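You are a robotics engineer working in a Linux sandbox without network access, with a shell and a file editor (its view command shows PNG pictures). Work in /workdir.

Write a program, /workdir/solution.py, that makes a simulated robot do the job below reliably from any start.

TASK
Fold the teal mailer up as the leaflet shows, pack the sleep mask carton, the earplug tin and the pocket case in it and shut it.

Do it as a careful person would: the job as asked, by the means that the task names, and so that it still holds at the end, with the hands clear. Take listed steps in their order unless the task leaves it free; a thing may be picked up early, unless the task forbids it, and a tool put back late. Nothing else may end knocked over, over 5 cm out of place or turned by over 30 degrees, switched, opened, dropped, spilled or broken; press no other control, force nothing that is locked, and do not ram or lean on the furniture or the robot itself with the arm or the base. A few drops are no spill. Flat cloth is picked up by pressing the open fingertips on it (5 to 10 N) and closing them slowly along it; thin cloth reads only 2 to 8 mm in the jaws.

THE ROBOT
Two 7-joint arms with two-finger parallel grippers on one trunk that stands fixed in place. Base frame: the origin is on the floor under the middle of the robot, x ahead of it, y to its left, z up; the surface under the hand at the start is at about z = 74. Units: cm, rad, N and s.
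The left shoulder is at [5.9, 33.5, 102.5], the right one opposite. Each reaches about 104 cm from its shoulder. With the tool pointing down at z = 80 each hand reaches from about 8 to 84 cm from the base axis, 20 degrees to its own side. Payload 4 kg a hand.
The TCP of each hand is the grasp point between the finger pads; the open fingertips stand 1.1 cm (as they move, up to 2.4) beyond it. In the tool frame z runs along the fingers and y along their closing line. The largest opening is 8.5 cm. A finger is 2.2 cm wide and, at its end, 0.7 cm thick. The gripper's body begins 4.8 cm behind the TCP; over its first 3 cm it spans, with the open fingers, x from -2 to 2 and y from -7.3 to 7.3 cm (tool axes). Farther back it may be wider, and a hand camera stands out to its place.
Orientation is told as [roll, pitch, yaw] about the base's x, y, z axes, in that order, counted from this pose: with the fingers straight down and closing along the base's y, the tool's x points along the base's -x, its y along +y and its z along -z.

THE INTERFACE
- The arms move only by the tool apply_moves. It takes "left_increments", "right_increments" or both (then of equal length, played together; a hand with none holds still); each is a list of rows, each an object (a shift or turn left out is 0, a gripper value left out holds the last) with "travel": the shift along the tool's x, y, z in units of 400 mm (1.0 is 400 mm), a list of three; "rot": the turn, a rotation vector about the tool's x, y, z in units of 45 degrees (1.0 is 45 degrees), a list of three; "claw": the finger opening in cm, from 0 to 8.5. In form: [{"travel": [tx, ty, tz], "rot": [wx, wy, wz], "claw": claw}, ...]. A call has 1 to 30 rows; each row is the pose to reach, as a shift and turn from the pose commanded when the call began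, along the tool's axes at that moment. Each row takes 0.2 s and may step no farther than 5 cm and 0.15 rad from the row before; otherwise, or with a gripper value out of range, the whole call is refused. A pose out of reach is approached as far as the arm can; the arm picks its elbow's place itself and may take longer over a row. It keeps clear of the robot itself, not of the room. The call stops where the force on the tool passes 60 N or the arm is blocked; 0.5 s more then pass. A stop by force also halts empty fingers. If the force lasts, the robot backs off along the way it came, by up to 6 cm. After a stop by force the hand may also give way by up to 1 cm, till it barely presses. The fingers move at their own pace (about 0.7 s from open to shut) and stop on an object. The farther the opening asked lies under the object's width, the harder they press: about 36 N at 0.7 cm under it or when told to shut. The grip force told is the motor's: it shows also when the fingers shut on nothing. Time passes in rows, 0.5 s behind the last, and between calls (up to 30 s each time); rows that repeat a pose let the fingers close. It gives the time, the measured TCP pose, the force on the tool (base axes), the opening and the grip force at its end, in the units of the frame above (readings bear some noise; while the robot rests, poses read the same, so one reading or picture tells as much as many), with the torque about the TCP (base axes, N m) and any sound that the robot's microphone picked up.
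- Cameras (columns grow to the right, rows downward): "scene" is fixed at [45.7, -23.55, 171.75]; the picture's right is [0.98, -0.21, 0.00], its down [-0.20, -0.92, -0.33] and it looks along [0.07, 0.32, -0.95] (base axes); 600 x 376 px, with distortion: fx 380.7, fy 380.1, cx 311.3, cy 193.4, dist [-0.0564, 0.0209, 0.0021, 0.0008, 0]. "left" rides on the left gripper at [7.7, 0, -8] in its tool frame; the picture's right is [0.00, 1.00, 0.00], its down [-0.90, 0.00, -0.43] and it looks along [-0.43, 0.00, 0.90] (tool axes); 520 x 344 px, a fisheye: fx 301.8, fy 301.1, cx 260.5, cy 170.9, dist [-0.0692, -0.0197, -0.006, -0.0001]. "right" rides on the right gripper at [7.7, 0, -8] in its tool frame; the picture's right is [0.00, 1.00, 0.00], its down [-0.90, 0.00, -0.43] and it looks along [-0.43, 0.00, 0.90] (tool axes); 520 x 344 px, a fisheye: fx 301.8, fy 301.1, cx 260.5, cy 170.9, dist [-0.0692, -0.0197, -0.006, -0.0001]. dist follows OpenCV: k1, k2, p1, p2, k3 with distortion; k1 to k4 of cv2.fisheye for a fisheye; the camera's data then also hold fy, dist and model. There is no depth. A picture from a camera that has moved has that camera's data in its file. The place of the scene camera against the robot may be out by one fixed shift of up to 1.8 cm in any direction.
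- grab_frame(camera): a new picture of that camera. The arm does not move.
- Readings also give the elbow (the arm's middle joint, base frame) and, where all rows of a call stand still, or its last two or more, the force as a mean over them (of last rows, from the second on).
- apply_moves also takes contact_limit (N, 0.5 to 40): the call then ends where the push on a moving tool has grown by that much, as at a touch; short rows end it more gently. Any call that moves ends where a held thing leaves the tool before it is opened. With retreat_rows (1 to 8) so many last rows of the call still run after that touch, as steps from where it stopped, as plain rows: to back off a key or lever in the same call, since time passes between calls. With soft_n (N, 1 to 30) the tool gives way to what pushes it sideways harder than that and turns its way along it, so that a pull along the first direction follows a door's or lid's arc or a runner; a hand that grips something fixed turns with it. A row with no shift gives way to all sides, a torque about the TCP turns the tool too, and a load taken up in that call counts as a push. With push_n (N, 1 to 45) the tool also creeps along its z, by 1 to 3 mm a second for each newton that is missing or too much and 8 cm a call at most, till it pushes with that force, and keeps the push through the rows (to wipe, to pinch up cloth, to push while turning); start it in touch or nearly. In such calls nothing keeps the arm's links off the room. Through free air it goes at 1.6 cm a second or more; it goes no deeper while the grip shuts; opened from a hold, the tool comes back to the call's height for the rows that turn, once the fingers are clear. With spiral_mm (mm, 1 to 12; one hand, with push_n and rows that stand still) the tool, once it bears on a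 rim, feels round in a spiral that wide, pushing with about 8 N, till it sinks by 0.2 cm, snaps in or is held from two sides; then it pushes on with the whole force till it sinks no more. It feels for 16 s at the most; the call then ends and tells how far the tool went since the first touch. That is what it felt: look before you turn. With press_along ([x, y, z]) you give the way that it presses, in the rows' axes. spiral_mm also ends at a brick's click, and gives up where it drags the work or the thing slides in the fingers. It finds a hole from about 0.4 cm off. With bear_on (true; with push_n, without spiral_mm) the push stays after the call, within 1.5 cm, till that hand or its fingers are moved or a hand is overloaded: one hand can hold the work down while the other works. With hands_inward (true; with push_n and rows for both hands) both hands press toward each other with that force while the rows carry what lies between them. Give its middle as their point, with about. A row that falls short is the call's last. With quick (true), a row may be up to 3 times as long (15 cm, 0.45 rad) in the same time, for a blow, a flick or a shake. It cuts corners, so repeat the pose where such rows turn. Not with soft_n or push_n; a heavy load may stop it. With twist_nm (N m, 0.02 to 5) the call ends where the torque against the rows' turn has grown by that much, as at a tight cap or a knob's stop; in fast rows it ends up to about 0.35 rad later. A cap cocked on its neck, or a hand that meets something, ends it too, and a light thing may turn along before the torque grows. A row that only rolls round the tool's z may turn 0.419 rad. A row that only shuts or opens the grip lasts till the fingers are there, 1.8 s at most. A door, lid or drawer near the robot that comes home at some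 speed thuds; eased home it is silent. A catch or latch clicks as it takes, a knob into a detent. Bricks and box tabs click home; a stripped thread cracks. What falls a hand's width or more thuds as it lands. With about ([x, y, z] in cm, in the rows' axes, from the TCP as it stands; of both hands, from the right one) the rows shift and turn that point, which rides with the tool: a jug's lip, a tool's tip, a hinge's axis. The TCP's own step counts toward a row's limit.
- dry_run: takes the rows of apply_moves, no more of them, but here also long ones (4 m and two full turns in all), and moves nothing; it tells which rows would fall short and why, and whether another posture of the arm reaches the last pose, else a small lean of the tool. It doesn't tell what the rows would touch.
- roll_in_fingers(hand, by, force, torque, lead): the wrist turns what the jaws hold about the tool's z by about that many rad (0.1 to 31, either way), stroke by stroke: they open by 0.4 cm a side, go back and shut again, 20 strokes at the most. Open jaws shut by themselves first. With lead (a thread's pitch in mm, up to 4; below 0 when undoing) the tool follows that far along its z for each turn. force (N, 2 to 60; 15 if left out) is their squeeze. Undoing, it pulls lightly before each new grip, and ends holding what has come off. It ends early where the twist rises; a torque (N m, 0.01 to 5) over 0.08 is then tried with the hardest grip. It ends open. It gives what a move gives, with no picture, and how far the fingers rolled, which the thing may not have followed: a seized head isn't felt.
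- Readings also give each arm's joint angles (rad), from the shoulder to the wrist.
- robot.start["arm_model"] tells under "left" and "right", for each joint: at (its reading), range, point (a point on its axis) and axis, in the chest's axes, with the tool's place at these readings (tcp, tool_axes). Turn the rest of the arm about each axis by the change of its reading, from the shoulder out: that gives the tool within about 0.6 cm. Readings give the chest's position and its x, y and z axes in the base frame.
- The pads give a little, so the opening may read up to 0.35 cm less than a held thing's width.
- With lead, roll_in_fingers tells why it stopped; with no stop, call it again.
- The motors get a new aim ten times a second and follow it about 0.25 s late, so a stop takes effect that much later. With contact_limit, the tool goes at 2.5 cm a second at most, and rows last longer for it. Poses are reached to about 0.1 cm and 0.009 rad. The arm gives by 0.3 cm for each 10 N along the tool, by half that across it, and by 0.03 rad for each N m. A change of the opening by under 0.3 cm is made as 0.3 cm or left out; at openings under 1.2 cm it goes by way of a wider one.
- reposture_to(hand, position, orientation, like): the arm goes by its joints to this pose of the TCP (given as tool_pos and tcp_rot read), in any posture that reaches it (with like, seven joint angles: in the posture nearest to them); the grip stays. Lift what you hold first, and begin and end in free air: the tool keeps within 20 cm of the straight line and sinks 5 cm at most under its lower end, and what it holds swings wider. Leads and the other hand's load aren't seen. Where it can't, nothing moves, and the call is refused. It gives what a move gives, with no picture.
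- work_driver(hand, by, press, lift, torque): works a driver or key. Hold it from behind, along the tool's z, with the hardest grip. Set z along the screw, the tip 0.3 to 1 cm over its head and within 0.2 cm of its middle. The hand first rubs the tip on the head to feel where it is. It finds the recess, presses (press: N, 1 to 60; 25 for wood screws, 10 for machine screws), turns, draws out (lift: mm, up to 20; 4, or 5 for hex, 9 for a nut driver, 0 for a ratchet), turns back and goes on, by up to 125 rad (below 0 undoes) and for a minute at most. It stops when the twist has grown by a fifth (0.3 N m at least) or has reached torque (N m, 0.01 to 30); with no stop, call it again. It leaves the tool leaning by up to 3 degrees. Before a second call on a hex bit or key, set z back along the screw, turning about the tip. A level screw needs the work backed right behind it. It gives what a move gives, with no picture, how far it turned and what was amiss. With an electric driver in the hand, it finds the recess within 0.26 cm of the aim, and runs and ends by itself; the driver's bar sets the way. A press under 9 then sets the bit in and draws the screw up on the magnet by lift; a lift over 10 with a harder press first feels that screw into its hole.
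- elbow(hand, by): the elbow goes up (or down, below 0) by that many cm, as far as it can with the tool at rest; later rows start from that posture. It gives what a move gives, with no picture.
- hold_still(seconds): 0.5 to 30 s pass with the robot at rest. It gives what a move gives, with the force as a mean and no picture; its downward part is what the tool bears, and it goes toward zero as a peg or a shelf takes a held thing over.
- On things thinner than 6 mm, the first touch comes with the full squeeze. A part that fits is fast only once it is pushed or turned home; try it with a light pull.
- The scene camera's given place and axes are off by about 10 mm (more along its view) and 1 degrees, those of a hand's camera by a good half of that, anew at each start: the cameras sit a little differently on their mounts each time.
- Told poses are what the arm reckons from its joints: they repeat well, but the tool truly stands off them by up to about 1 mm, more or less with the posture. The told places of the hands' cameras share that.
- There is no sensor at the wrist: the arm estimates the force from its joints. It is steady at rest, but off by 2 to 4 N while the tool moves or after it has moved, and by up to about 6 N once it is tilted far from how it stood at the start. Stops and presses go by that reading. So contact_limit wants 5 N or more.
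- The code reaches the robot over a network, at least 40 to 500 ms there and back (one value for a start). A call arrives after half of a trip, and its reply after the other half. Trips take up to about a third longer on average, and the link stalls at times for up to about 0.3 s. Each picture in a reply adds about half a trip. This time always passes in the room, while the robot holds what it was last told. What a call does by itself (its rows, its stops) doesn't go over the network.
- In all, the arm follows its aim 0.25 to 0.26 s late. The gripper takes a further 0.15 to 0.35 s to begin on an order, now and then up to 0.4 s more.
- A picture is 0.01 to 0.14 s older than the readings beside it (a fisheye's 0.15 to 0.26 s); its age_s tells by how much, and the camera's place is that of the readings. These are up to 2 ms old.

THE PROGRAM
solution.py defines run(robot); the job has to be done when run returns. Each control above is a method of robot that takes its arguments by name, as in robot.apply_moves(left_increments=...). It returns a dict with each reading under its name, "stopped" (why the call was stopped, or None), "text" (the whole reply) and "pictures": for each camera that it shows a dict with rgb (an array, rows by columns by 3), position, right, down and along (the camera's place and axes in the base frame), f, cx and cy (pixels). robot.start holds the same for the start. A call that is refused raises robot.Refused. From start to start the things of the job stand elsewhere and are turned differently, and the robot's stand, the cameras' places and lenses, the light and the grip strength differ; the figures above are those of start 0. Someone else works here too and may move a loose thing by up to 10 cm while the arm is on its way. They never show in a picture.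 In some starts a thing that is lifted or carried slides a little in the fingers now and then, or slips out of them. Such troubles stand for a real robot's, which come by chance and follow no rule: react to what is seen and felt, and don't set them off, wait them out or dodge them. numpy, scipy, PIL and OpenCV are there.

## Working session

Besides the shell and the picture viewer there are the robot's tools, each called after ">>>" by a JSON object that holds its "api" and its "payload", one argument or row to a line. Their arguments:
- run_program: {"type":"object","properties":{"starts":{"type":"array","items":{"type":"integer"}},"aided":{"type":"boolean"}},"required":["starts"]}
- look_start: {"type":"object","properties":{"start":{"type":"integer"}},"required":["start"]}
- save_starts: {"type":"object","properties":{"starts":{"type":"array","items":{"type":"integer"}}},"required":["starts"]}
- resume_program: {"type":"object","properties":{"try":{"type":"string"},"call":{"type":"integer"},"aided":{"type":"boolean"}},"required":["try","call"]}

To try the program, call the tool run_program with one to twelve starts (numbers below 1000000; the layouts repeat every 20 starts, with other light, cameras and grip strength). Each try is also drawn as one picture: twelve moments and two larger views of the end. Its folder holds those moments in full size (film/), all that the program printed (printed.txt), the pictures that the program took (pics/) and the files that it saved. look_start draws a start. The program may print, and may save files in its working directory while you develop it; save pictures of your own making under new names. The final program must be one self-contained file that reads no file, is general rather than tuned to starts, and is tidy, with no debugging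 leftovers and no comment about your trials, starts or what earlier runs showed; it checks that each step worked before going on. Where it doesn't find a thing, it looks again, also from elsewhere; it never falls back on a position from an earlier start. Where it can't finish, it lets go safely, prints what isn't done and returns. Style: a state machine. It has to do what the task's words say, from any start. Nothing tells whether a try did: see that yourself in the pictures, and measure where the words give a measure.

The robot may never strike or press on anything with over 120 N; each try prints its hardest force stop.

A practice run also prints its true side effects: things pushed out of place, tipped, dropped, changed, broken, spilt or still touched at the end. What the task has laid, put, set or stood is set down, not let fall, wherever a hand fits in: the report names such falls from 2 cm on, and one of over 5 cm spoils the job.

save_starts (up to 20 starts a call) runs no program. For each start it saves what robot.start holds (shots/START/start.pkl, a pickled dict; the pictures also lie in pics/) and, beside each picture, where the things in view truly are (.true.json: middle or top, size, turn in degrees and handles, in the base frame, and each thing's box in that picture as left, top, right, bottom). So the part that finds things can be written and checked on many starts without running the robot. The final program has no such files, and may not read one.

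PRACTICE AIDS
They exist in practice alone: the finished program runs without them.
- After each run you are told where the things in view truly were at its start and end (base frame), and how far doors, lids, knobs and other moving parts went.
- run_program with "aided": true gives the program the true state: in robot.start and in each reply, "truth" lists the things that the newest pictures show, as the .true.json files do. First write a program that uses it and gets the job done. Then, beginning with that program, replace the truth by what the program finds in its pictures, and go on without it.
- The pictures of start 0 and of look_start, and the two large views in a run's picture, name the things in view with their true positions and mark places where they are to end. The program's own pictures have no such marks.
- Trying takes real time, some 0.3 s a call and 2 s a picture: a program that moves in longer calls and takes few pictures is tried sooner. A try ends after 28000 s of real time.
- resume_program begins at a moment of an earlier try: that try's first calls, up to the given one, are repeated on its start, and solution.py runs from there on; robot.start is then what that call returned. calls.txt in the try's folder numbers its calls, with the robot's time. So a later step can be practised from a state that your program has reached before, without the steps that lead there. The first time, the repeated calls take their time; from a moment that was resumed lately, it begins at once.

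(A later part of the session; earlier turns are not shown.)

>>> {"api": "run_program", "payload": {
  "starts": [0,8,10,6],
  "aided": true
}}

```text
start 0: the program ran to its end; ended at 915 s after 434 calls; force stops 0; side effects: none; picture: runs/080_start0/film.png
truly, at the start (base frame, cm): teal mailer middle [48.2, 17.0, 74.1], turned -74.0 degrees; sleep mask carton middle [53.4, -15.0, 75.3], turned 28.0 degrees; teal mailer inside top [48.6, 17.1, 74.3], turned -74.0 degrees; earplug tin middle [56.7, -21.7, 75.3], turned 16.0 degrees; pocket case middle [60.1, -27.8, 75.3], turned 32.0 degrees; teal mailer back wall middle [56.7, 19.4, 74.1], turned to -0.0 degrees (shut 90.0, open 0.0); teal mailer left outer wall middle [45.0, 28.6, 74.1], turned to -0.0 degrees (shut 90.0, open 0.0); teal mailer left back ear middle [53.6, 29.9, 74.1], turned to 0.0 degrees (shut 90.0, open 0.0); teal mailer front wall middle [39.7, 14.7, 74.1], turned to 0.0 degrees (shut 90.0, open 0.0); teal mailer left wall top middle [44.0, 32.0, 74.1], turned to 0.0 degrees (shut 90.0, open 0.0); teal mailer left front ear middle [36.9, 25.3, 74.1], turned to -0.0 degrees (shut 90.0, open 0.0); teal mailer lid middle [65.0, 21.7, 74.1], turned to -0.0 degrees (shut 90.0, open 0.0); teal mailer right back ear middle [59.5, 8.8, 74.1], turned to 0.0 degrees (shut 90.0, open 0.0); teal mailer right outer wall middle [51.4, 5.5, 74.1], turned to -0.0 degrees (shut 90.0, open 0.0); teal mailer left lid wing middle [62.3, 31.4, 74.1], turned to 0.0 degrees (shut 90.0, open 0.0); teal mailer left inner wall middle [43.1, 35.3, 74.1], turned to 0.0 degrees (shut 90.0, open 0.0)
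truly, at the end (base frame, cm): order tray middle [56.5, -21.3, 74.5], turned 26.0 degrees; teal mailer left wall top middle [46.7, 18.4, 80.4], turned to 93.1 degrees (shut 90.0, open 0.0); teal mailer left outer wall middle [46.7, 18.7, 77.3], turned to 89.6 degrees (shut 90.0, open 0.0); teal mailer left lid wing middle [46.8, 17.6, 78.0], turned to 89.0 degrees (shut 90.0, open 0.0); teal mailer left inner wall middle [46.7, 18.0, 77.3], turned to 86.3 degrees (shut 90.0, open 0.0)
truly, parts that move: teal mailer back wall turns from 90 (shut) to 0 (open) degrees: -0 at the start, -0 to 146.5 on the way, 90.6 at the end; teal mailer left outer wall turns from 90 (shut) to 0 (open) degrees: -0 at the start, -0 to 90.4 on the way, 89.6 at the end; teal mailer left back ear turns from 90 (shut) to 0 (open) degrees: 0 at the start, -17.2 to 154 on the way, 89.5 at the end; teal mailer front wall turns from 90 (shut) to 0 (open) degrees: 0 at the start, 0 to 157.5 on the way, 89.3 at the end; teal mailer left wall top turns from 90 (shut) to 0 (open) degrees: 0 at the start, -0.4 to 99.4 on the way, 93.1 at the end; teal mailer left front ear turns from 90 (shut) to 0 (open) degrees: -0 at the start, -66.9 to 153.6 on the way, 89.5 at the end; teal mailer lid turns from 90 (shut) to 0 (open) degrees: -0 at the start, -1.2 to 91.1 on the way, 91.1 at the end; teal mailer right back ear turns from 90 (shut) to 0 (open) degrees: 0 at the start, -17.2 to 152.8 on the way, 89.5 at the end
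roll_side: it found no way there; nothing moved
pack: the case is not in the jaws
The mailer is folded, packed and shut.

start 8: the program ran to its end; ended at 889 s after 442 calls; force stops 0; side effects: none; picture: runs/080_start8/film.png
truly, at the start (base frame, cm): teal mailer middle [37.2, 19.8, 74.1], turned -117.0 degrees; sleep mask carton middle [41.5, -17.2, 75.3], turned 111.0 degrees; teal mailer inside top [37.6, 19.6, 74.3], turned -117.0 degrees; earplug tin middle [48.6, -14.8, 75.3], turned 99.0 degrees; pocket case middle [55.1, -12.1, 75.3], turned 115.0 degrees; order tray middle [48.1, -14.9, 74.5], turned 109.0 degrees; teal mailer left back ear middle [49.9, 25.8, 74.1], turned to 0.0 degrees (shut 90.0, open 0.0); teal mailer left outer wall middle [42.6, 30.6, 74.1], turned to -0.0 degrees (shut 90.0, open 0.0); teal mailer left wall top middle [44.1, 33.7, 74.1], turned to 0.0 degrees (shut 90.0, open 0.0); teal mailer left inner wall middle [45.7, 36.7, 74.1], turned to 0.0 degrees (shut 90.0, open 0.0); teal mailer back wall middle [45.1, 15.9, 74.1], turned to -0.0 degrees (shut 90.0, open 0.0); teal mailer left lid wing middle [57.3, 21.0, 74.1], turned to 0.0 degrees (shut 90.0, open 0.0); teal mailer left front ear middle [34.4, 33.5, 74.1], turned to -0.0 degrees (shut 90.0, open 0.0); teal mailer lid middle [52.8, 12.0, 74.1], turned to -0.0 degrees (shut 90.0, open 0.0); teal mailer front wall middle [29.4, 23.7, 74.1], turned to 0.0 degrees (shut 90.0, open 0.0); teal mailer right lid wing middle [48.4, 3.0, 74.1], turned to 0.0 degrees (shut 90.0, open 0.0)
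truly, at the end (base frame, cm): teal mailer middle [44.9, 9.7, 74.1], turned -90.0 degrees; sleep mask carton middle [41.5, -17.2, 75.3], turned 111.0 degrees; teal mailer inside top [45.3, 9.7, 74.3], turned -90.0 degrees; earplug tin middle [48.1, -15.3, 75.3], turned 102.0 degrees; pocket case middle [55.1, -12.1, 75.3], turned 115.0 degrees; teal mailer left inner wall middle [44.9, 28.0, 77.1], turned to -0.9 degrees (shut 90.0, open 0.0); teal mailer left lid wing middle [50.9, 19.7, 86.0], turned to 0.7 degrees (shut 90.0, open 0.0); order tray middle [48.1, -14.9, 74.5], turned 109.0 degrees; teal mailer left wall top middle [44.9, 25.1, 75.3], turned to 24.4 degrees (shut 90.0, open 0.0); teal mailer left outer wall middle [44.9, 21.7, 74.6], turned to 8.8 degrees (shut 90.0, open 0.0); teal mailer left front ear middle [41.7, 18.8, 77.2], turned to 77.2 degrees (shut 90.0, open 0.0); teal mailer left back ear middle [48.2, 18.7, 77.2], turned to 78.3 degrees (shut 90.0, open 0.0); teal mailer right lid wing middle [50.9, -0.3, 86.0], turned to -1.1 degrees (shut 90.0, open 0.0); teal mailer tuck flap middle [51.2, 9.7, 94.2], turned to 0.7 degrees (shut 90.0, open 0.0); teal mailer lid middle [50.9, 9.7, 85.9], turned to -0.4 degrees (shut 90.0, open 0.0); teal mailer right wall top middle [44.9, 1.2, 80.4], turned to 92.2 degrees (shut 90.0, open 0.0)
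truly, parts that move: teal mailer left back ear turns from 90 (shut) to 0 (open) degrees: 0 at the start, -18.1 to 154.7 on the way, 78.3 at the end; teal mailer left outer wall turns from 90 (shut) to 0 (open) degrees: -0 at the start, -0.2 to 25.4 on the way, 8.8 at the end; teal mailer left wall top turns from 90 (shut) to 0 (open) degrees: 0 at the start, -0.6 to 53.8 on the way, 24.4 at the end; teal mailer left inner wall turns from 90 (shut) to 0 (open) degrees: 0 at the start, -1.1 to 13.6 on the way, -0.9 at the end; teal mailer back wall turns from 90 (shut) to 0 (open) degrees: -0 at the start, -1.4 to 146.9 on the way, 88.3 at the end; teal mailer left lid wing turns from 90 (shut) to 0 (open) degrees: 0 at the start, 0 to 1 on the way, 0.7 at the end; teal mailer left front ear turns from 90 (shut) to 0 (open) degrees: -0 at the start, -48.5 to 150.5 on the way, 77.2 at the end; teal mailer lid turns from 90 (shut) to 0 (open) degrees: -0 at the start, -1 to 3.4 on the way, -0.4 at the end
raise_back_wall: out of reach
roll_side: the side wall is not between the jaws
roll_side: the side wall is not between the jaws
roll_side: the side wall is not between the jaws
roll_side: the side wall is not between the jaws
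roll_side: the side wall is not between the jaws
Not done: roll_side, pack, pack, pack, fold_wing, fold_wing, shut_lid

start 10: the program ran to its end; ended at 1177 s after 579 calls; force stops 0; side effects: none; picture: runs/080_start10/film.png
truly, at the start (base frame, cm): teal mailer middle [51.6, 23.6, 74.1], turned -55.0 degrees; sleep mask carton middle [54.3, -8.8, 75.3], turned -114.0 degrees; teal mailer inside top [52.0, 23.8, 74.3], turned -55.0 degrees; earplug tin middle [47.6, -5.6, 75.3], turned -126.0 degrees; pocket case middle [41.1, -2.9, 75.3], turned -110.0 degrees; teal mailer back wall middle [58.9, 28.7, 74.1], turned to -0.0 degrees (shut 90.0, open 0.0); teal mailer left back ear middle [52.4, 37.6, 74.1], turned to 0.0 degrees (shut 90.0, open 0.0); teal mailer left outer wall middle [44.8, 33.4, 74.1], turned to -0.0 degrees (shut 90.0, open 0.0); teal mailer lid middle [65.9, 33.6, 74.1], turned to -0.0 degrees (shut 90.0, open 0.0); teal mailer left lid wing middle [60.2, 41.8, 74.1], turned to 0.0 degrees (shut 90.0, open 0.0); teal mailer right back ear middle [65.0, 19.6, 74.1], turned to 0.0 degrees (shut 90.0, open 0.0); teal mailer left wall top middle [42.8, 36.3, 74.1], turned to 0.0 degrees (shut 90.0, open 0.0); teal mailer front wall middle [44.5, 18.6, 74.1], turned to 0.0 degrees (shut 90.0, open 0.0); teal mailer right outer wall middle [58.5, 13.8, 74.1], turned to -0.0 degrees (shut 90.0, open 0.0); teal mailer right lid wing middle [71.7, 25.4, 74.1], turned to 0.0 degrees (shut 90.0, open 0.0); teal mailer left front ear middle [38.2, 27.6, 74.1], turned to -0.0 degrees (shut 90.0, open 0.0)
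truly, at the end (base frame, cm): teal mailer middle [51.7, 12.9, 74.1], turned -93.0 degrees; teal mailer left lid wing middle [51.7, 20.7, 81.6], turned to 88.2 degrees (shut 90.0, open 0.0); teal mailer left wall top middle [52.2, 21.4, 80.4], turned to 93.1 degrees (shut 90.0, open 0.0); teal mailer left outer wall middle [52.2, 21.7, 77.3], turned to 89.6 degrees (shut 90.0, open 0.0); teal mailer tuck flap middle [45.3, 13.3, 85.8], turned to 47.7 degrees (shut 90.0, open 0.0); order tray middle [48.0, -5.8, 74.5], turned -116.0 degrees; teal mailer lid middle [52.6, 12.9, 83.5], turned to 55.4 degrees (shut 90.0, open 0.0); teal mailer front wall middle [46.0, 13.2, 77.3], turned to 90.4 degrees (shut 90.0, open 0.0)
truly, parts that move: teal mailer back wall turns from 90 (shut) to 0 (open) degrees: -0 at the start, -0 to 147.4 on the way, 91.1 at the end; teal mailer left back ear turns from 90 (shut) to 0 (open) degrees: 0 at the start, -20.5 to 155.5 on the way, 89.5 at the end; teal mailer left outer wall turns from 90 (shut) to 0 (open) degrees: -0 at the start, -0.1 to 90.4 on the way, 89.6 at the end; teal mailer lid turns from 90 (shut) to 0 (open) degrees: -0 at the start, -0 to 89.2 on the way, 55.4 at the end; teal mailer left lid wing turns from 90 (shut) to 0 (open) degrees: 0 at the start, -0.1 to 167.8 on the way, 88.2 at the end; teal mailer right back ear turns from 90 (shut) to 0 (open) degrees: 0 at the start, -20.6 to 153.6 on the way, 89.5 at the end; teal mailer left wall top turns from 90 (shut) to 0 (open) degrees: 0 at the start, -0.4 to 99.5 on the way, 93.1 at the end; teal mailer front wall turns from 90 (shut) to 0 (open) degrees: 0 at the start, -0.3 to 157.1 on the way, 90.4 at the end
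shut_lid: lid stands at only 56 degrees
shut_lid: lid stands at only 59 degrees
shut_lid: lid stands at only 45 degrees
shut_lid: the mailer does not look as expected
shut_lid: lid stands at only 49 degrees
Not done: shut_lid

start 6: the program ran to its end; ended at 1064 s after 472 calls; force stops 1, the hardest at 60 N; side effects: none; picture: runs/080_start6/film.png
truly, at the start (base frame, cm): teal mailer middle [41.0, 30.4, 74.1], turned -86.0 degrees; sleep mask carton middle [46.2, -4.3, 75.3], turned -78.0 degrees; teal mailer inside top [41.4, 30.4, 74.3], turned -86.0 degrees; earplug tin middle [38.8, -5.6, 75.3], turned -90.0 degrees; pocket case middle [32.0, -7.1, 75.3], turned -74.0 degrees; teal mailer left lid wing middle [57.8, 41.5, 74.1], turned to 0.0 degrees (shut 90.0, open 0.0); teal mailer lid middle [58.4, 31.5, 74.1], turned to -0.0 degrees (shut 90.0, open 0.0); order tray middle [39.3, -5.5, 74.5], turned -80.0 degrees; teal mailer left back ear middle [48.9, 41.9, 74.1], turned to 0.0 degrees (shut 90.0, open 0.0); teal mailer back wall middle [49.8, 30.9, 74.1], turned to -0.0 degrees (shut 90.0, open 0.0); teal mailer tuck flap middle [66.6, 32.0, 74.1], turned to -0.0 degrees (shut 90.0, open 0.0); teal mailer left outer wall middle [40.2, 42.3, 74.1], turned to -0.0 degrees (shut 90.0, open 0.0); teal mailer right inner wall middle [42.2, 11.5, 74.1], turned to 0.0 degrees (shut 90.0, open 0.0); teal mailer right lid wing middle [59.0, 21.5, 74.1], turned to 0.0 degrees (shut 90.0, open 0.0); teal mailer left wall top middle [40.0, 45.8, 74.1], turned to 0.0 degrees (shut 90.0, open 0.0); leaflet middle [82.3, 28.4, 87.3], turned -105.0 degrees
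truly, at the end (base frame, cm): teal mailer middle [57.3, 12.5, 74.1], turned -91.0 degrees; sleep mask carton middle [56.6, 12.7, 75.2], turned -1.0 degrees; teal mailer inside top [57.7, 12.5, 74.3], turned -91.0 degrees; earplug tin middle [58.3, 12.9, 77.0], turned -56.0 degrees; pocket case middle [53.8, 12.8, 77.0], turned -2.0 degrees; teal mailer left lid wing middle [58.2, 20.3, 83.9], turned to 88.2 degrees (shut 90.0, open 0.0); teal mailer left wall top middle [57.5, 21.1, 80.4], turned to 92.7 degrees (shut 90.0, open 0.0); teal mailer tuck flap middle [55.5, 12.6, 92.0], turned to 1.1 degrees (shut 90.0, open 0.0); teal mailer left outer wall middle [57.5, 21.4, 77.3], turned to 89.6 degrees (shut 90.0, open 0.0); teal mailer left inner wall middle [57.5, 20.7, 77.3], turned to 86.6 degrees (shut 90.0, open 0.0); order tray middle [39.3, -5.5, 74.5], turned -80.0 degrees
truly, parts that move: teal mailer left lid wing turns from 90 (shut) to 0 (open) degrees: 0 at the start, 0 to 171.1 on the way, 88.2 at the end; teal mailer lid turns from 90 (shut) to 0 (open) degrees: -0 at the start, -1 to 34.7 on the way, 32.6 at the end; teal mailer left back ear turns from 90 (shut) to 0 (open) degrees: 0 at the start, -16.6 to 152.4 on the way, 89.5 at the end; teal mailer back wall turns from 90 (shut) to 0 (open) degrees: -0 at the start, -0 to 146.1 on the way, 90.1 at the end; teal mailer tuck flap turns from 90 (shut) to 0 (open) degrees: -0 at the start, -0.1 to 9.4 on the way, 1.1 at the end; teal mailer left outer wall turns from 90 (shut) to 0 (open) degrees: -0 at the start, -0.1 to 90.4 on the way, 89.6 at the end; teal mailer right inner wall turns from 90 (shut) to 0 (open) degrees: 0 at the start, 0 to 109.1 on the way, 86.9 at the end; teal mailer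 right lid wing turns from 90 (shut) to 0 (open) degrees: 0 at the start, -0.8 to 164.2 on the way, 85.2 at the end
shut_lid: the mailer does not look as expected
shut_lid: the mailer does not look as expected
shut_lid: the mailer does not look as expected
shut_lid: out of reach
shut_lid: out of reach
Not done: shut_lid
```

```bash
cd /workdir; cut -c1-260 runs/080_start0/log.txt
```

```text
0 == survey () try0 t=0
21 == find_tray () try0 t=41
  31 locate carton(53.3,-15.0) e[-0.1 -0.   0.2 -0.2] tin(56.6,-21.8) e[-0.1 -0.1 -4.4 -0.1] case(60.1,-27.9) e[ 0.  -0.1 -0.1 -0.1] [73. 82. 81.]
  38 locate carton(53.3,-15.1) e[-0.1 -0.1  0.2 -0.2] tin(56.7,-21.8) e[-0.  -0.1 -3.6 -0. ] case(60.1,-27.9) e[ 0.  -0.1  0.6 -0.1] [70. 79. 83.]
39 == square_up () try0 t=75
  45 look [48.1 17.  15.6] err [-0.1 -0.  -0.4] sup 0.94 
  53 look [47.6 14.1  2.1] err [-0.1 -0.1  0.1] sup 0.93 
54 == raise_front_wall () try0 t=99
  63 look [47.6 14.1  1.9] err [ 0.  -0.1 -0.1] sup 0.73 
  79 look [47.3 14.1  2.6] err [-0.1  0.   0.6] sup 0.96 rfe -36/-38 lfe -35/-38 FR 93/94
80 == raise_back_wall () try0 t=180
   ! 98 ['stopped in row 3 (left hand): the held thing left the tool; the commanded pose is now the measured one']
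  103 look [46.5 14.2  1.3] err [0.  0.  0.3] sup 0.74 
104 == crease_back_wall () try0 t=236
   ! 115 ['stopped in row 4 (left hand): the held thing left the tool; the commanded pose is now the measured one']
  120 look [46.4 14.2  1. ] err [ 0. -0. -0.] sup 0.86 LI 1/1 lbe -9/-8 rbe -9/-8
121 == fold_ears (1,) try0 t=283
  129 look [47.  13.9  0.4] err [ 0.1 -0.2  0.4] sup 0.86 BA 68/68
  142 look [46.8 14.   0.2] err [-0.1 -0.1  0.2] sup 0.90 lbe 80/78 lfe 78/79
143 == fold_ears (-1,) try0 t=329
  152 look [46.9 14.1 -0. ] err [ 0.   0.1 -0. ] sup 0.76 BA 63/63
  166 look [46.8 14.   0.1] err [-0.1 -0.   0.1] sup 0.88 rbe 80/77 rfe 88/85
167 == roll_side (-1,) try0 t=384
  176 look [47.2 14.  -0.1] err [ 0.1  0.1 -0.1] sup 0.76 BA 64/65
   ! 199 ['stopped in row 1 (right hand): the held thing left the tool; the commanded pose is now the measured one']
   ! 205 ['heard: click, click']
  217 look [48.3 13.3  8.1] err [-0.  -0.1  0.1] sup 0.78 LI -1/-1 ro 88/90
218 == roll_side (1,) try0 t=490
  TROUBLE 219 it found no way there; nothing moved ['start_afresh:241', 'swing_elbow:234', 'f:1384', 'call:67', '_answer:53'] 
225 == roll_side (1,) try1 t=501
  234 look [48.3 13.3  8. ] err [-0.  -0.1  0. ] sup 0.83 
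  239 look [46.7 10.1  0.3] err [-0.2  0.   0.3] sup 0.72 BA 89/89
   ! 256 ['stopped in row 1 (left hand): the held thing left the tool; the commanded pose is now the measured one']
   ! 261 ['heard: click, click']
  273 look [46.9 10.  -0.1] err [-0.1  0.  -0.1] sup 0.84 LI -1/-1 lo 90/90
274 == pack ('carton',) try0 t=601
  285 locate carton(53.4,-15.1) e[-0.  -0.1 -0.  -0.2] tin(56.7,-21.8) e[-0.  -0.1  3.8 -0. ] case(60.1,-27.9) e[ 0.  -0.1  1.5 -0.1] [80. 81. 81.]
  292 picked |r[  6.2 -25.    3.1] F[-0. -0.  0.] o4.73 [83.]
299 == pack ('tin',) try0 t=652
  310 locate tin(56.7,-21.8) e[-0.  -0.1 -0.4 -0. ] case(60.1,-27.9) e[ 0.  -0.1  0.  -0.1] [78. 82.]
  317 picked |r[  9.9 -31.9   3.3] F[-2. -1.  1.] o5.27 [86.]
   ! 319 ["stopped in row 16 (right hand): the force on the tool changed by as much as was asked; the commanded pose now lies on the row's line, as far along as the tool got"]
322 == pack ('case',) try0 t=694
  333 locate case(60.1,-27.9) e[-0.  -0.1  0.3 -0.3] [75.]
  TROUBLE 340 the case is not in the jaws ['pack:1276', 'pick:1434', 'pick:1261', 'carry:1240'] |r[ 13.3 -37.9   3.4] F[-1. -1.  0.] o2.72
346 == pack ('case',) try1 t=733
  355 look [46.8 10.   0.1] err [-0.2 -0.   0.1] sup 0.75 
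  363 locate case(56.8,-22.5) e[-0.1 -0.1  0.2 -0.4] [71.]
  370 picked |r[  9.9 -32.2   3.4] F[-1. -0. -0.] o3.47 [62.]
   ! 372 ["stopped in row 18 (right hand): the force on the tool changed by as much as was asked; the commanded pose now lies on the row's line, as far along as the tool got"]
375 == fold_wing (1,) try0 t=780
  389 look [46.7  9.9  0.3] err [-0.1 -0.1  0.3] sup 0.82 lw 88/87 LI 1/0
390 == fold_wing (-1,) try0 t=811
  404 look [46.4  9.9  0.3] err [-0.2  0.   0.3] sup 0.80 rw 85/85 LI 1/0
405 == shut_lid () try0 t=840
  432 look [46.5  9.9  0.6] err [-0.3  0.1 -0.4] sup 0.81 LI 89/91
433 end 915.2
```

```bash
cd /workdir; grep -v "look \|locate" runs/080_start8/log.txt | cut -c1-330 | sed -n 4,40p; grep "look " runs/080_start8/log.txt | tail -12 | cut -c1-250
```

```text
62 == raise_front_wall () try0 t=112
88 == raise_back_wall () try0 t=191
   ! 99 ["left hand out of reach, approached as far as the arm can: row 1 (row 1: the arm can't take that pose from this posture; short by 0.0 cm and 0.052 rad)"]
  TROUBLE 99 out of reach ['raise_back_wall:1122', 'leave_front_wall:975', 'grip:218', 'move:208', 'play:204'] |l[-4.9  3.5  3.5] F[-0.  1.  2.] o4.00 |r[12.7 -5.1  5.7] F[-3.  2.  0.] o0.00
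106 == raise_back_wall () try1 t=235
135 == crease_back_wall () try0 t=292
   ! 146 ['stopped in row 4 (left hand): the held thing left the tool; the commanded pose is now the measured one']
152 == fold_ears (1,) try0 t=339
174 == fold_ears (-1,) try0 t=384
198 == roll_side (-1,) try0 t=436
   ! 235 ['heard: click, click']
248 == roll_side (1,) try0 t=534
  TROUBLE 276 the side wall is not between the jaws ['roll_side:1225', 'lock_side:1190'] |l[-0.1  8.6  0.7] F[-0. -0.  3.] o0.64 |r[-5.5 -2.5  3.4] F[0. 2. 5.] o0.29
282 == roll_side (1,) try1 t=605
  TROUBLE 316 the side wall is not between the jaws ['roll_side:1225', 'lock_side:1190'] |l[0.  8.5 0.7] F[-0. -1.  3.] o0.56 |r[-5.6 -2.7  3. ] F[-1.  1.  1.] o0.29
322 == roll_side (1,) try2 t=675
  TROUBLE 356 the side wall is not between the jaws ['roll_side:1225', 'lock_side:1190'] |l[0.  8.5 0.9] F[-1. -1.  2.] o0.56 |r[-5.7 -2.6  3.3] F[-1.  1.  1.] o0.29
362 == roll_side (1,) try3 t=747
  TROUBLE 396 the side wall is not between the jaws ['roll_side:1225', 'lock_side:1190'] |l[-0.   8.7  0.6] F[ 0. -1.  1.] o0.67 |r[-5.5 -2.7  3.1] F[-0.  1.  0.] o0.29
402 == roll_side (1,) try4 t=820
  TROUBLE 436 the side wall is not between the jaws ['roll_side:1225', 'lock_side:1190'] |l[-0.1  8.5  0.7] F[0. 0. 2.] o0.56 |r[-5.6 -2.7  3.1] F[-1.  1.  1.] o0.29
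442 end 888.9
  197 look [44.9 16.4 -0.3] err [ 0.  -0.1 -0.3] sup 0.82 rbe 82/78 rfe 77/80
  207 look [45.2 16.5  0.3] err [ 0.  -0.3  0.3] sup 0.82 BA 65/64
  247 look [45.2 16.5  1.2] err [-0.1 -0.2 -0.8] sup 0.74 LI -0/-1 ro 91/90
  256 look [44.7 10.  -0.5] err [-0.2 -0.2 -0.5] sup 0.64 BA 90/90
  291 look [45.4  9.6  1.5] err [ 0.7 -0.1  1.5] sup 0.60 lbe 90/78 li 24/-1 lfe 90/77
  296 look [45.2 10.1 -0.4] err [-0.1 -0.1 -0.4] sup 0.56 BA 88/88 lfe 90/77 lbe 90/78
  331 look [45.5  9.5  0.1] err [ 0.1 -0.1  0.1] sup 0.74 lbe 90/78 li 31/-1 lfe 90/77
  336 look [45.1 10.1 -0.1] err [ 0.  -0.1 -0.1] sup 0.65 BA 88/88 lfe 90/77 lbe 90/78
  371 look [45.2  9.8  0.2] err [ 0.1 -0.1  0.2] sup 0.72 lbe 90/78 li 25/-1 lfe 90/77
  376 look [44.7 10.1 -0.3] err [-0.2 -0.1 -0.3] sup 0.64 BA 88/88 lfe 90/77 lbe 90/78
  411 look [45.   9.9  0.7] err [ 0.2 -0.1  0.7] sup 0.69 lbe 90/78 li 29/-0 lfe 90/77
  416 look [44.9 10.1 -0.5] err [-0.  -0.  -0.5] sup 0.66 BA 88/88 lfe 90/77 lbe 90/78
```

```bash
cd /workdir; for s in 10 6; do grep -n "==\|TROUBLE" runs/080_start$s/log.txt | grep -v try0 | head -3|cut -c1-200; awk '/== fold_wing \(1/{f=1} f' runs/080_start$s/log.txt | cut -c1-300; done
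```

```text
56:  TROUBLE 430 lid stands at only 56 degrees ['shut_lid:1364', 'expect:904'] 
57:436 == shut_lid () try1 t=902
63:  TROUBLE 471 lid stands at only 59 degrees ['shut_lid:1364', 'expect:904'] 
363 == fold_wing (1,) try0 t=743
  374 look [47.  15.1 -0.3] err [-0.2  0.  -0.3] sup 0.74 
  386 look [47.1 15.3 -0.2] err [-0.1  0.2 -0.2] sup 0.78 lw 87/85 LI 2/1
387 == fold_wing (-1,) try0 t=791
  401 look [46.8 15.2 -0.6] err [-0.1  0.1 -0.6] sup 0.80 rw 84/84 LI 2/1
402 == shut_lid () try0 t=820
   ! 424 ['stopped in row 4 (right hand): the held thing left the tool; the commanded pose is now the measured one']
  430 look [49.3 14.3 -3.5] err [-0.3  0.1 -0.5] sup 0.53 TU 88/21 LI 56/54
  TROUBLE 430 lid stands at only 56 degrees ['shut_lid:1364', 'expect:904'] 
436 == shut_lid () try1 t=902
  445 look [49.3 14.2 -2.9] err [-0.3  0.   0.1] sup 0.84 TU 19/21 LI 56/54
   ! 457 ['stopped in row 5 (right hand): the held thing left the tool; the commanded pose is now the measured one']
   ! 464 ['stopped in row 4 (right hand): the held thing left the tool; the commanded pose is now the measured one']
   ! 466 ['stopped in row 6 (right hand): the held thing left the tool; the commanded pose is now the measured one']
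  471 look [50.8 13.2 -5. ] err [-0.3  0.1  1. ] sup 0.68 TU 88/-6 LI 59/57
  TROUBLE 471 lid stands at only 59 degrees ['shut_lid:1364', 'expect:904'] 
477 == shut_lid () try2 t=983
  486 look [50.9 13.1 -5.4] err [-0.2  0.   0.6] sup 0.83 TU -5/-6 LI 59/57
  509 look [48.4 13.3 -4.4] err [-2.9  0.3  0.6] sup 0.36 TU 88/36 LI 45/54
  TROUBLE 509 lid stands at only 45 degrees ['shut_lid:1364', 'expect:904'] 
515 == shut_lid () try3 t=1063
  524 look [51.  13.1 -4.2] err [-0.3  0.1  0.8] sup 0.84 TU 37/36 LI 56/54
  TROUBLE 541 the mailer does not look as expected ['shut_lid:1363', 'look:1423', 'look:886', 'measure:1412', 'measure:899'] 
547 == shut_lid () try4 t=1121
  556 look [51.1 13.  -3.7] err [-0.4 -0.   0.3] sup 0.85 TU 46/45 LI 59/56
  573 look [48.7 13.2 -3.4] err [-3.   0.3 -0.4] sup 0.38 TU 88/48 LI 49/55
  TROUBLE 573 lid stands at only 49 degrees ['shut_lid:1364', 'expect:904'] 
579 end 1177.4
49:  TROUBLE 404 the mailer does not look as expected ['shut_lid:1363', 'look:1423', 'look:886', 'measure:1412', 'measure:899'] 
50:410 == shut_lid () try1 t=954
51:  TROUBLE 419 the mailer does not look as expected ['look:1423', 'look:886', 'measure:1412', 'measure:899'] 
338 == fold_wing (1,) try0 t=785
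  349 look [44.9 13.7 -0. ] err [-0.2  0.  -0. ] sup 0.85 
  361 look [44.7 13.8 -0.1] err [-0.2  0.1 -0.1] sup 0.83 lw 89/88 LI 1/0
362 == fold_wing (-1,) try0 t=837
  376 look [44.6 13.8  0.1] err [-0.2  0.1  0.1] sup 0.81 rw 83/84 LI 1/0
377 == shut_lid () try0 t=868
  TROUBLE 404 the mailer does not look as expected ['shut_lid:1363', 'look:1423', 'look:886', 'measure:1412', 'measure:899'] 
410 == shut_lid () try1 t=954
  TROUBLE 419 the mailer does not look as expected ['look:1423', 'look:886', 'measure:1412', 'measure:899'] 
425 == shut_lid () try2 t=980
  TROUBLE 434 the mailer does not look as expected ['look:1423', 'look:886', 'measure:1412', 'measure:899'] 
440 == shut_lid () try3 t=1004
  449 look [  57.2   12.6 -181.2] err [  -0.1    0.1 -180.2] sup 0.51 TU 107/1 LI 11/33
   ! 450 ['left hand out of reach, approached as far as the arm can: row 11 (row 11: the arm would meet the other arm; short by 1.0 cm and 0.07 rad)']
  TROUBLE 450 out of reach ['shut_lid:1344', 'move:208', 'play:204'] |l[ 3.4  2.2 21.6] F[ -4. -32.  10.] o0.00
   ! 453 ['stops so far: 1, the hardest at 60 N', 'stopped in row 4 (right hand): the force on the tool passed its limit at 60 N (the readings are from after the stop); the commanded pose is now the measured one']
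456 == shut_lid () try4 t=1034
  465 look [  57.2   12.6 -181.4] err [  -0.1    0.1 -180.4] sup 0.58 TU 118/1 LI 34/33
   ! 466 ['left hand out of reach, approached as far as the arm can: row 11 (row 11: the arm would meet the other arm; short by 0.7 cm and 0.052 rad)', 'stops so far: 1, the hardest at 60 N']
  TROUBLE 466 out of reach ['shut_lid:1344', 'move:208', 'play:204'] |l[ 4.9  3.2 21.2] F[ -8. -18.   5.] o0.00
   ! 469 ['stops so far: 2, the hardest at 60 N', 'stopped in row 4 (left hand): the arm was blocked (hand on the other arm); the commanded pose is now the measured one']
472 end 1063.7
```

View /workdir/runs/080_start6/film.png

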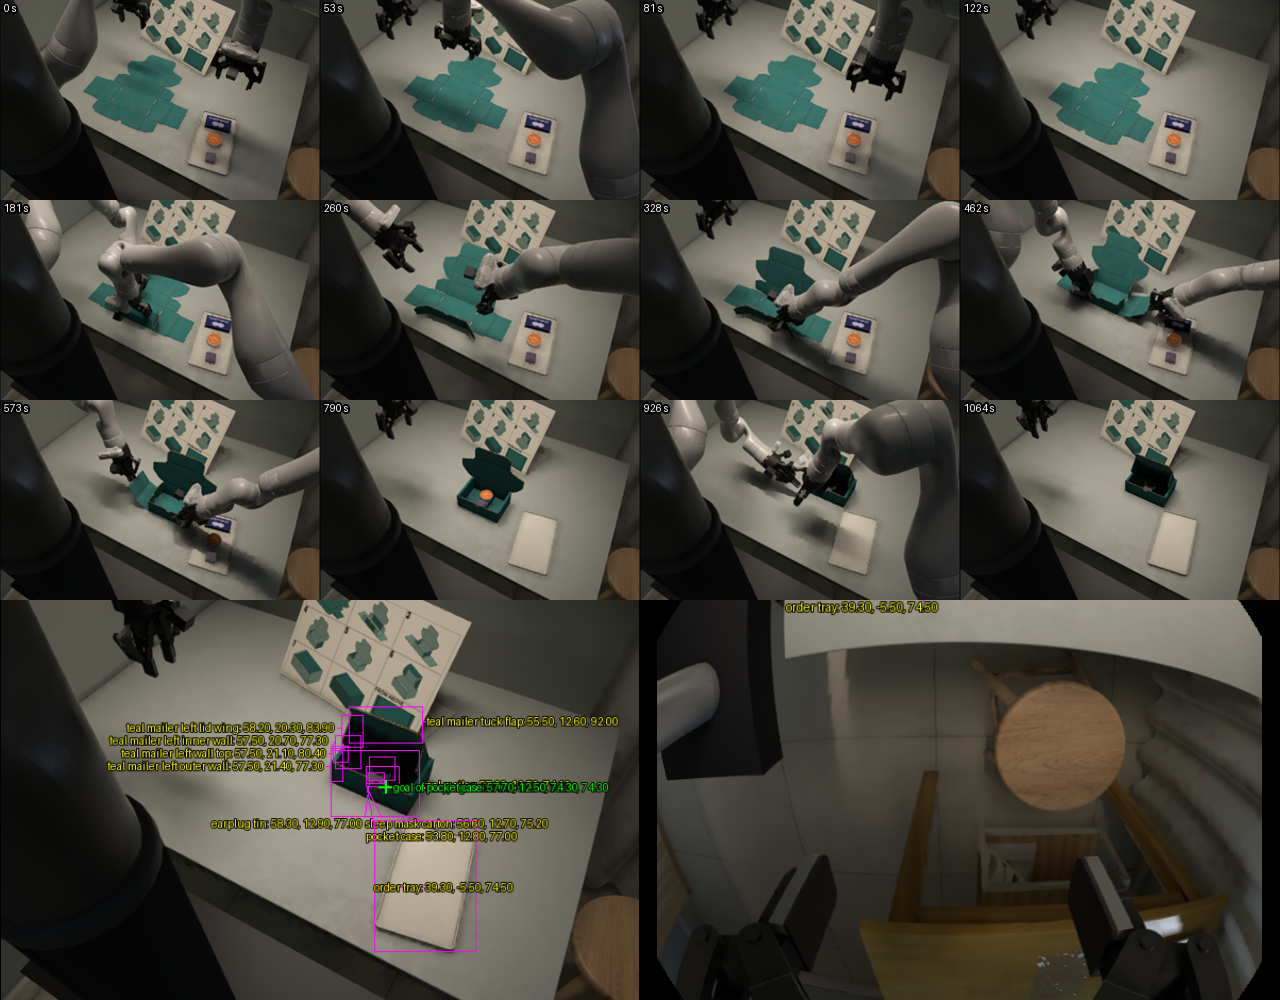

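```bash
cd /workdir; python3 - <<'E'
import numpy as np
np.set_printoptions(precision=1,suppress=True,linewidth=200)
for d,a,b in (('080_start6',377,400),('080_start10',402,425),('080_start0',405,428)):
    J=np.loadtxt(f'runs/{d}/joints.txt'); print(d)
    for r in J[(J[:,0]>a+2)&(J[:,0]<=a+11)]: print(int(r[0]),r[1:4],r[7:10],'|',r[17:20],np.degrees(r[20:23]).round(),r[23:26],r[26:33])
E
sed -n 378,392p runs/080_start6/calls.txt; ls runs/080_start6/film
```

```text
080_start6
380 [ 41.  50. 102.] [ 14.4  37.2 143.5] | [ 43.1 -38.  102. ] [  0.  -0. -90.] [ 13.5 -35.9 143.8] [-0.3  0.2 -0.2  1.7  0.   1.2  1.7]
381 [48.2 24.3 83. ] [ 37.5  45.3 127.6] | [ 43.1 -38.  102. ] [  0.  -0. -89.] [ 13.5 -35.9 143.8] [-0.3  0.2 -0.2  1.7  0.   1.2  1.7]
382 [48.2 24.2 81.9] [ 38.1  45.8 126.5] | [ 43. -38. 102.] [  0.  -0. -89.] [ 13.5 -35.9 143.8] [-0.3  0.2 -0.2  1.7  0.   1.2  1.7]
383 [48.3 24.2 81.9] [ 38.1  45.8 126.5] | [50.4 -7.5 96. ] [-86. -34. 178.] [ 38.7 -45.4 126. ] [-0.3  1.  -0.3  1.8 -1.3  1.3  0.6]
384 [48.2 24.2 81.3] [ 38.3  45.7 126.3] | [50.   6.2 95.7] [ -97.  -89. -173.] [ 42.2 -36.3 123.8] [-0.1  1.  -0.4  1.8 -1.6  1.2 -0.3]
385 [48.2 24.2 81.2] [ 38.3  45.7 126.2] | [50.1  6.3 95.7] [ -96.  -89. -175.] [ 42.1 -36.3 123.8] [-0.1  1.  -0.4  1.8 -1.6  1.2 -0.3]
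386 [48.2 24.2 81.2] [ 38.3  45.7 126.3] | [38.8  6.3 87.9] [-90.   8. 180.] [ 45.3 -32.5 117.6] [ 0.   1.2 -0.3  2.1 -1.8  1.3  1.9]
387 [48.2 24.2 81.2] [ 38.3  45.7 126.2] | [38.7  6.2 88.3] [-90.   3. 180.] [ 45.1 -32.7 118. ] [ 0.   1.2 -0.3  2.1 -1.8  1.3  1.9]
388 [48.2 24.2 81.2] [ 38.3  45.7 126.2] | [38.7  6.2 88.3] [-90.   4. 180.] [ 45.1 -32.7 118. ] [ 0.   1.2 -0.3  2.1 -1.8  1.3  1.9]
080_start10
405 [ 41.   49.9 102. ] [ 14.5  37.1 143.5] | [ 43. -38. 102.] [  0.   0. -90.] [ 13.5 -36.8 143.7] [-0.4  0.2 -0.3  1.7  0.1  1.2  1.6]
406 [50.4 25.7 82.9] [ 38.2  45.5 126.5] | [ 43. -38. 102.] [  0.   0. -90.] [ 13.5 -36.7 143.7] [-0.4  0.2 -0.3  1.7  0.1  1.2  1.6]
407 [50.4 25.5 82. ] [ 38.7  46.  125.5] | [ 43. -38. 102.] [  0.   0. -90.] [ 13.5 -36.7 143.7] [-0.4  0.2 -0.3  1.7  0.1  1.2  1.6]
408 [50.5 25.6 82. ] [ 38.8  46.  125.5] | [52.1 -6.1 96. ] [-86. -34. 178.] [ 39.  -47.  124.5] [-0.4  1.  -0.5  1.8 -1.3  1.2  0.5]
409 [50.5 25.6 82. ] [ 38.7  46.  125.5] | [51.8  7.7 95.6] [-89. -89. 178.] [ 42.9 -37.8 122.1] [-0.1  1.1 -0.5  1.8 -1.6  1.1 -0.3]
410 [50.4 25.6 82. ] [ 38.7  46.  125.5] | [51.8  7.6 95.7] [-89. -88. 178.] [ 42.9 -37.9 122.2] [-0.1  1.1 -0.5  1.8 -1.6  1.1 -0.3]
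411 [50.5 25.9 81.2] [ 38.9  46.  125.3] | [40.7  7.6 87.9] [-90.   9. 179.] [ 45.5 -34.4 117. ] [-0.   1.2 -0.4  2.1 -1.8  1.2  1.9]
412 [50.5 25.8 81.2] [ 38.9  46.  125.2] | [40.7  7.6 88.3] [-89.   4. 179.] [ 45.3 -34.4 117.4] [-0.   1.2 -0.4  2.1 -1.8  1.2  1.8]
413 [50.5 25.6 81.2] [ 39.   45.9 125.2] | [40.6  7.7 88.3] [-90.   4. 179.] [ 45.4 -34.4 117.3] [-0.   1.2 -0.4  2.1 -1.8  1.2  1.8]
080_start0
408 [ 41.  50. 102.] [ 14.3  37.  143.5] | [ 43. -38. 102.] [  0.  -0. -90.] [ 13.5 -36.6 143.7] [-0.4  0.2 -0.3  1.7  0.1  1.2  1.6]
409 [50.  20.1 83. ] [ 38.3  43.5 127.3] | [ 43. -38. 102.] [  0.  -0. -90.] [ 13.5 -36.6 143.7] [-0.4  0.2 -0.3  1.7  0.1  1.2  1.6]
410 [50.  20.1 82. ] [ 39.   43.6 126.3] | [ 43. -38. 102.] [  0.  -0. -90.] [ 13.5 -36.6 143.7] [-0.4  0.2 -0.3  1.7  0.1  1.2  1.6]
411 [50.  20.1 82. ] [ 39.   43.6 126.3] | [ 52.2 -11.4  96. ] [-87. -34. 178.] [ 38.1 -48.1 125.2] [-0.4  1.  -0.3  1.8 -1.2  1.4  0.5]
412 [50.  20.1 82. ] [ 39.1  43.6 126.3] | [51.7  2.3 95.8] [-104.  -88. -166.] [ 41.9 -38.8 123.6] [-0.1  1.1 -0.4  1.8 -1.5  1.3 -0.3]
413 [50.  20.1 82. ] [ 39.1  43.6 126.2] | [51.8  2.3 95.8] [-102.  -88. -168.] [ 41.9 -38.9 123.6] [-0.1  1.1 -0.4  1.8 -1.5  1.3 -0.3]
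414 [50.1 20.1 82. ] [ 39.1  43.6 126.3] | [40.5  2.3 88. ] [ -90.    8. -179.] [ 44.9 -39.  117.3] [-0.1  1.2 -0.3  2.1 -1.6  1.3  1.9]
415 [50.1 20.1 82. ] [ 39.1  43.6 126.2] | [40.5  2.3 88.3] [-90.   4. 180.] [ 44.7 -39.1 117.7] [-0.1  1.2 -0.3  2.1 -1.6  1.2  1.8]
416 [50.1 20.1 82. ] [ 39.1  43.6 126.2] | [40.5  2.3 88.3] [-90.   4. 180.] [ 44.7 -39.1 117.7] [-0.1  1.2 -0.3  2.1 -1.6  1.2  1.8]
378 871.1 s apply_moves
379 873.0 s reposture_to
380 873.9 s reposture_to
381 879.8 s apply_moves
382 881.5 s apply_moves
383 888.2 s apply_moves
384 891.0 s apply_moves
385 892.6 s apply_moves
386 899.4 s apply_moves
387 903.1 s apply_moves
388 904.6 s apply_moves
389 908.9 s apply_moves
390 911.1 s apply_moves
391 913.1 s apply_moves
392 915.5 s apply_moves
00_0s.png
01_53s.png
02_81s.png
03_122s.png
04_181s.png
05_260s.png
06_328s.png
07_462s.png
08_573s.png
09_790s.png
10_926s.png
11_1064s.png
```

```bash
cd /workdir; python3 - <<'E'
import numpy as np
np.set_printoptions(precision=2,suppress=True,linewidth=200)
J=np.loadtxt('runs/080_start8/joints.txt')
for r in J[(J[:,0]>=91)&(J[:,0]<=131)]:
    if r[0]<101 or r[0]>116: print(int(r[0]),r[1:4].round(1),r[7:10].round(),r[10:17])
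J=np.loadtxt('runs/080_start0/joints.txt')
for r in J[(J[:,0]>=214)&(J[:,0]<=226)]: print(int(r[0]),r[1:4].round(1),r[7:10].round(),r[10:17],r[17:20].round(),r[26:33])
E
sed -n 219,222p runs/080_start0/calls.txt; grep "look " runs/080_start8/log.txt | sed -n 4,8p
```

```text
91 [ 41.   50.1 102. ] [ 14.  37. 144.] [-0.4   0.22  0.07  1.69 -0.02  1.23  2.04]
92 [31.6 18.5 84. ] [ 20.  33. 142.] [ 0.06  0.34 -0.11  2.4  -0.75  0.46 -1.03]
93 [31.7 18.5 79.3] [ 27.  36. 139.] [-0.1   0.54 -0.33  2.44 -0.93  0.22 -0.82]
94 [31.7 18.5 79.3] [ 27.  36. 139.] [-0.1   0.54 -0.33  2.44 -0.93  0.22 -0.82]
95 [31.7 18.5 79.3] [ 27.  36. 139.] [-0.1   0.54 -0.33  2.44 -0.94  0.22 -0.82]
96 [31.7 18.5 94.8] [ 11.  35. 144.] [-0.2   0.12 -0.15  2.28 -0.69  0.92 -1.02]
97 [31.8 18.6 94.9] [ 10.  34. 144.] [-0.2   0.1  -0.14  2.29 -0.7   0.9  -1.04]
98 [32.2 18.6 79.6] [ 27.  37. 139.] [-0.18  0.54 -0.41  2.44 -0.89  0.18 -0.87]
99 [32.5 18.7 79.7] [ 27.  38. 139.] [-0.21  0.55 -0.44  2.45 -0.92  0.16 -0.86]
100 [31.8 18.7 80. ] [ 26.  38. 139.] [-0.23  0.53 -0.46  2.47 -0.93  0.15 -0.86]
117 [36.2 11.7 79.5] [ 29.  33. 138.] [ 0.04  0.58 -0.47  2.35 -0.36  0.02 -1.95]
118 [36.1 11.7 79.5] [ 29.  33. 138.] [ 0.04  0.58 -0.47  2.35 -0.36  0.02 -1.96]
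119 [36.1 11.7 79.5] [ 29.  33. 138.] [ 0.04  0.58 -0.47  2.35 -0.36  0.02 -1.95]
120 [36.1 11.6 95. ] [ 12.  40. 143.] [-0.72  0.24 -1.09  2.27 -0.52  0.45 -1.8 ]
121 [35.8 11.9 94.8] [ 12.  40. 144.] [-0.72  0.23 -1.09  2.28 -0.52  0.46 -1.81]
122 [36.2 11.6 79.5] [ 29.  33. 138.] [ 0.04  0.58 -0.47  2.35 -0.19  0.01 -2.12]
123 [36.2 11.7 79.4] [ 29.  33. 138.] [ 0.03  0.59 -0.48  2.35 -0.19  0.02 -2.12]
124 [36.2 11.7 89.5] [ 18.  35. 143.] [-0.09  0.29 -0.59  2.23 -0.2   0.42 -2.19]
125 [42.  11.1 78.6] [ 29.  28. 137.] [ 0.23  0.61 -0.28  2.29 -0.05 -0.1  -2.28]
126 [42.2 11.2 77.1] [ 31.  28. 136.] [ 0.24  0.65 -0.26  2.3  -0.06 -0.15 -2.27]
127 [41.9 11.1 76.9] [ 31.  28. 136.] [ 0.24  0.66 -0.27  2.3  -0.06 -0.16 -2.27]
128 [41.9 11.1 76.9] [ 31.  27. 136.] [ 0.24  0.66 -0.27  2.3  -0.06 -0.16 -2.27]
129 [41.9 11.1 76.9] [ 31.  27. 136.] [ 0.24  0.66 -0.27  2.3  -0.06 -0.15 -2.27]
130 [41.7 11.2 78.8] [ 29.  28. 137.] [ 0.23  0.6  -0.28  2.29 -0.07 -0.08 -2.27]
131 [39.1 21.  99.5] [  6.  34. 145.] [-0.42  0.02 -0.29  2.21 -0.76  0.84  1.53]
214 [45.6 22.7 88.7] [ 14.  15. 140.] [ 1.22  0.47  1.18  2.25  2.22 -0.48  0.62] [47.  6. 84.] [ 0.43  0.9  -0.64  1.33  0.56  1.09  2.  ]
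215 [42.9 28.  98.9] [ 20.  24. 141.] [ 0.62  0.38  1.34  2.13  2.12 -1.38 -0.11] [43.  0. 99.] [-0.18  0.33 -0.87  2.04 -0.24  0.32  1.46]
218 [42.9 28.  98.9] [ 20.  24. 141.] [ 0.63  0.38  1.34  2.13  2.12 -1.38 -0.11] [43.  0. 99.] [-0.18  0.33 -0.87  2.04 -0.24  0.32  1.46]
219 [ 41.1  50.  101.9] [ 27.  22. 137.] [ 0.52  0.58  1.55  1.72  2.56 -1.44 -0.45] [ 43. -38. 102.] [-0.61  0.23 -0.58  1.72  0.13  1.22  1.56]
220 [ 41.1  50.  102.7] [ 27.  22. 137.] [ 0.52  0.57  1.56  1.7   2.56 -1.46 -0.45] [ 43. -38. 102.] [-0.6   0.23 -0.58  1.72  0.14  1.22  1.56]
221 [ 41.1  50.  102.6] [ 27.  22. 137.] [ 0.52  0.57  1.56  1.7   2.56 -1.46 -0.45] [ 43. -38. 103.] [-0.61  0.22 -0.58  1.71  0.13  1.24  1.57]
222 [ 41.1  50.  111.7] [ 24.  24. 139.] [ 0.53  0.49  1.61  1.46  2.64 -1.69 -0.54] [ 43. -38. 103.] [-0.6   0.22 -0.58  1.71  0.13  1.24  1.57]
223 [ 41.1  50.  111.6] [ 24.  24. 139.] [ 0.53  0.5   1.61  1.46  2.64 -1.69 -0.54] [ 43. -38. 112.] [-0.6   0.18 -0.57  1.46  0.1   1.53  1.6 ]
224 [ 41.1  50.  101.9] [ 27.  22. 137.] [ 0.52  0.58  1.55  1.71  2.56 -1.45 -0.45] [ 43. -38. 112.] [-0.6   0.18 -0.57  1.46  0.1   1.53  1.6 ]
225 [ 41.1  50.  102. ] [ 27.  22. 137.] [ 0.52  0.58  1.55  1.72  2.56 -1.44 -0.45] [ 43. -38. 102.] [-0.58  0.23 -0.56  1.72  0.13  1.23  1.57]
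226 [ 41.1  50.  102. ] [ 27.  22. 137.] [ 0.52  0.58  1.55  1.72  2.56 -1.44 -0.45] [ 43. -38. 102.] [-0.58  0.23 -0.56  1.72  0.13  1.23  1.57]
219 493.3 s apply_moves
220 494.3 s apply_moves
221 495.2 s apply_moves
222 496.6 s apply_moves
  71 look [37.7 14.1 -1.1] err [ 0.  -0.2 -0.1] sup 0.76 
  87 look [37.4 14.3 -0.6] err [0.1 0.1 0.4] sup 0.96 lfe -25/-26 rfe -23/-26 FR 89/91
  115 look [43.   9.7 19.4] err [-0.  -0.1 -0.6] sup 0.81 FR 90/90
  134 look [42.6  9.5 18.6] err [ 0.3 -0.   0.6] sup 0.70 FR 87/86
  151 look [42.5  9.4 18.4] err [ 0.3 -0.1  0.4] sup 0.68 LI -1/1 lbe -8/-8 FR 86/86
```

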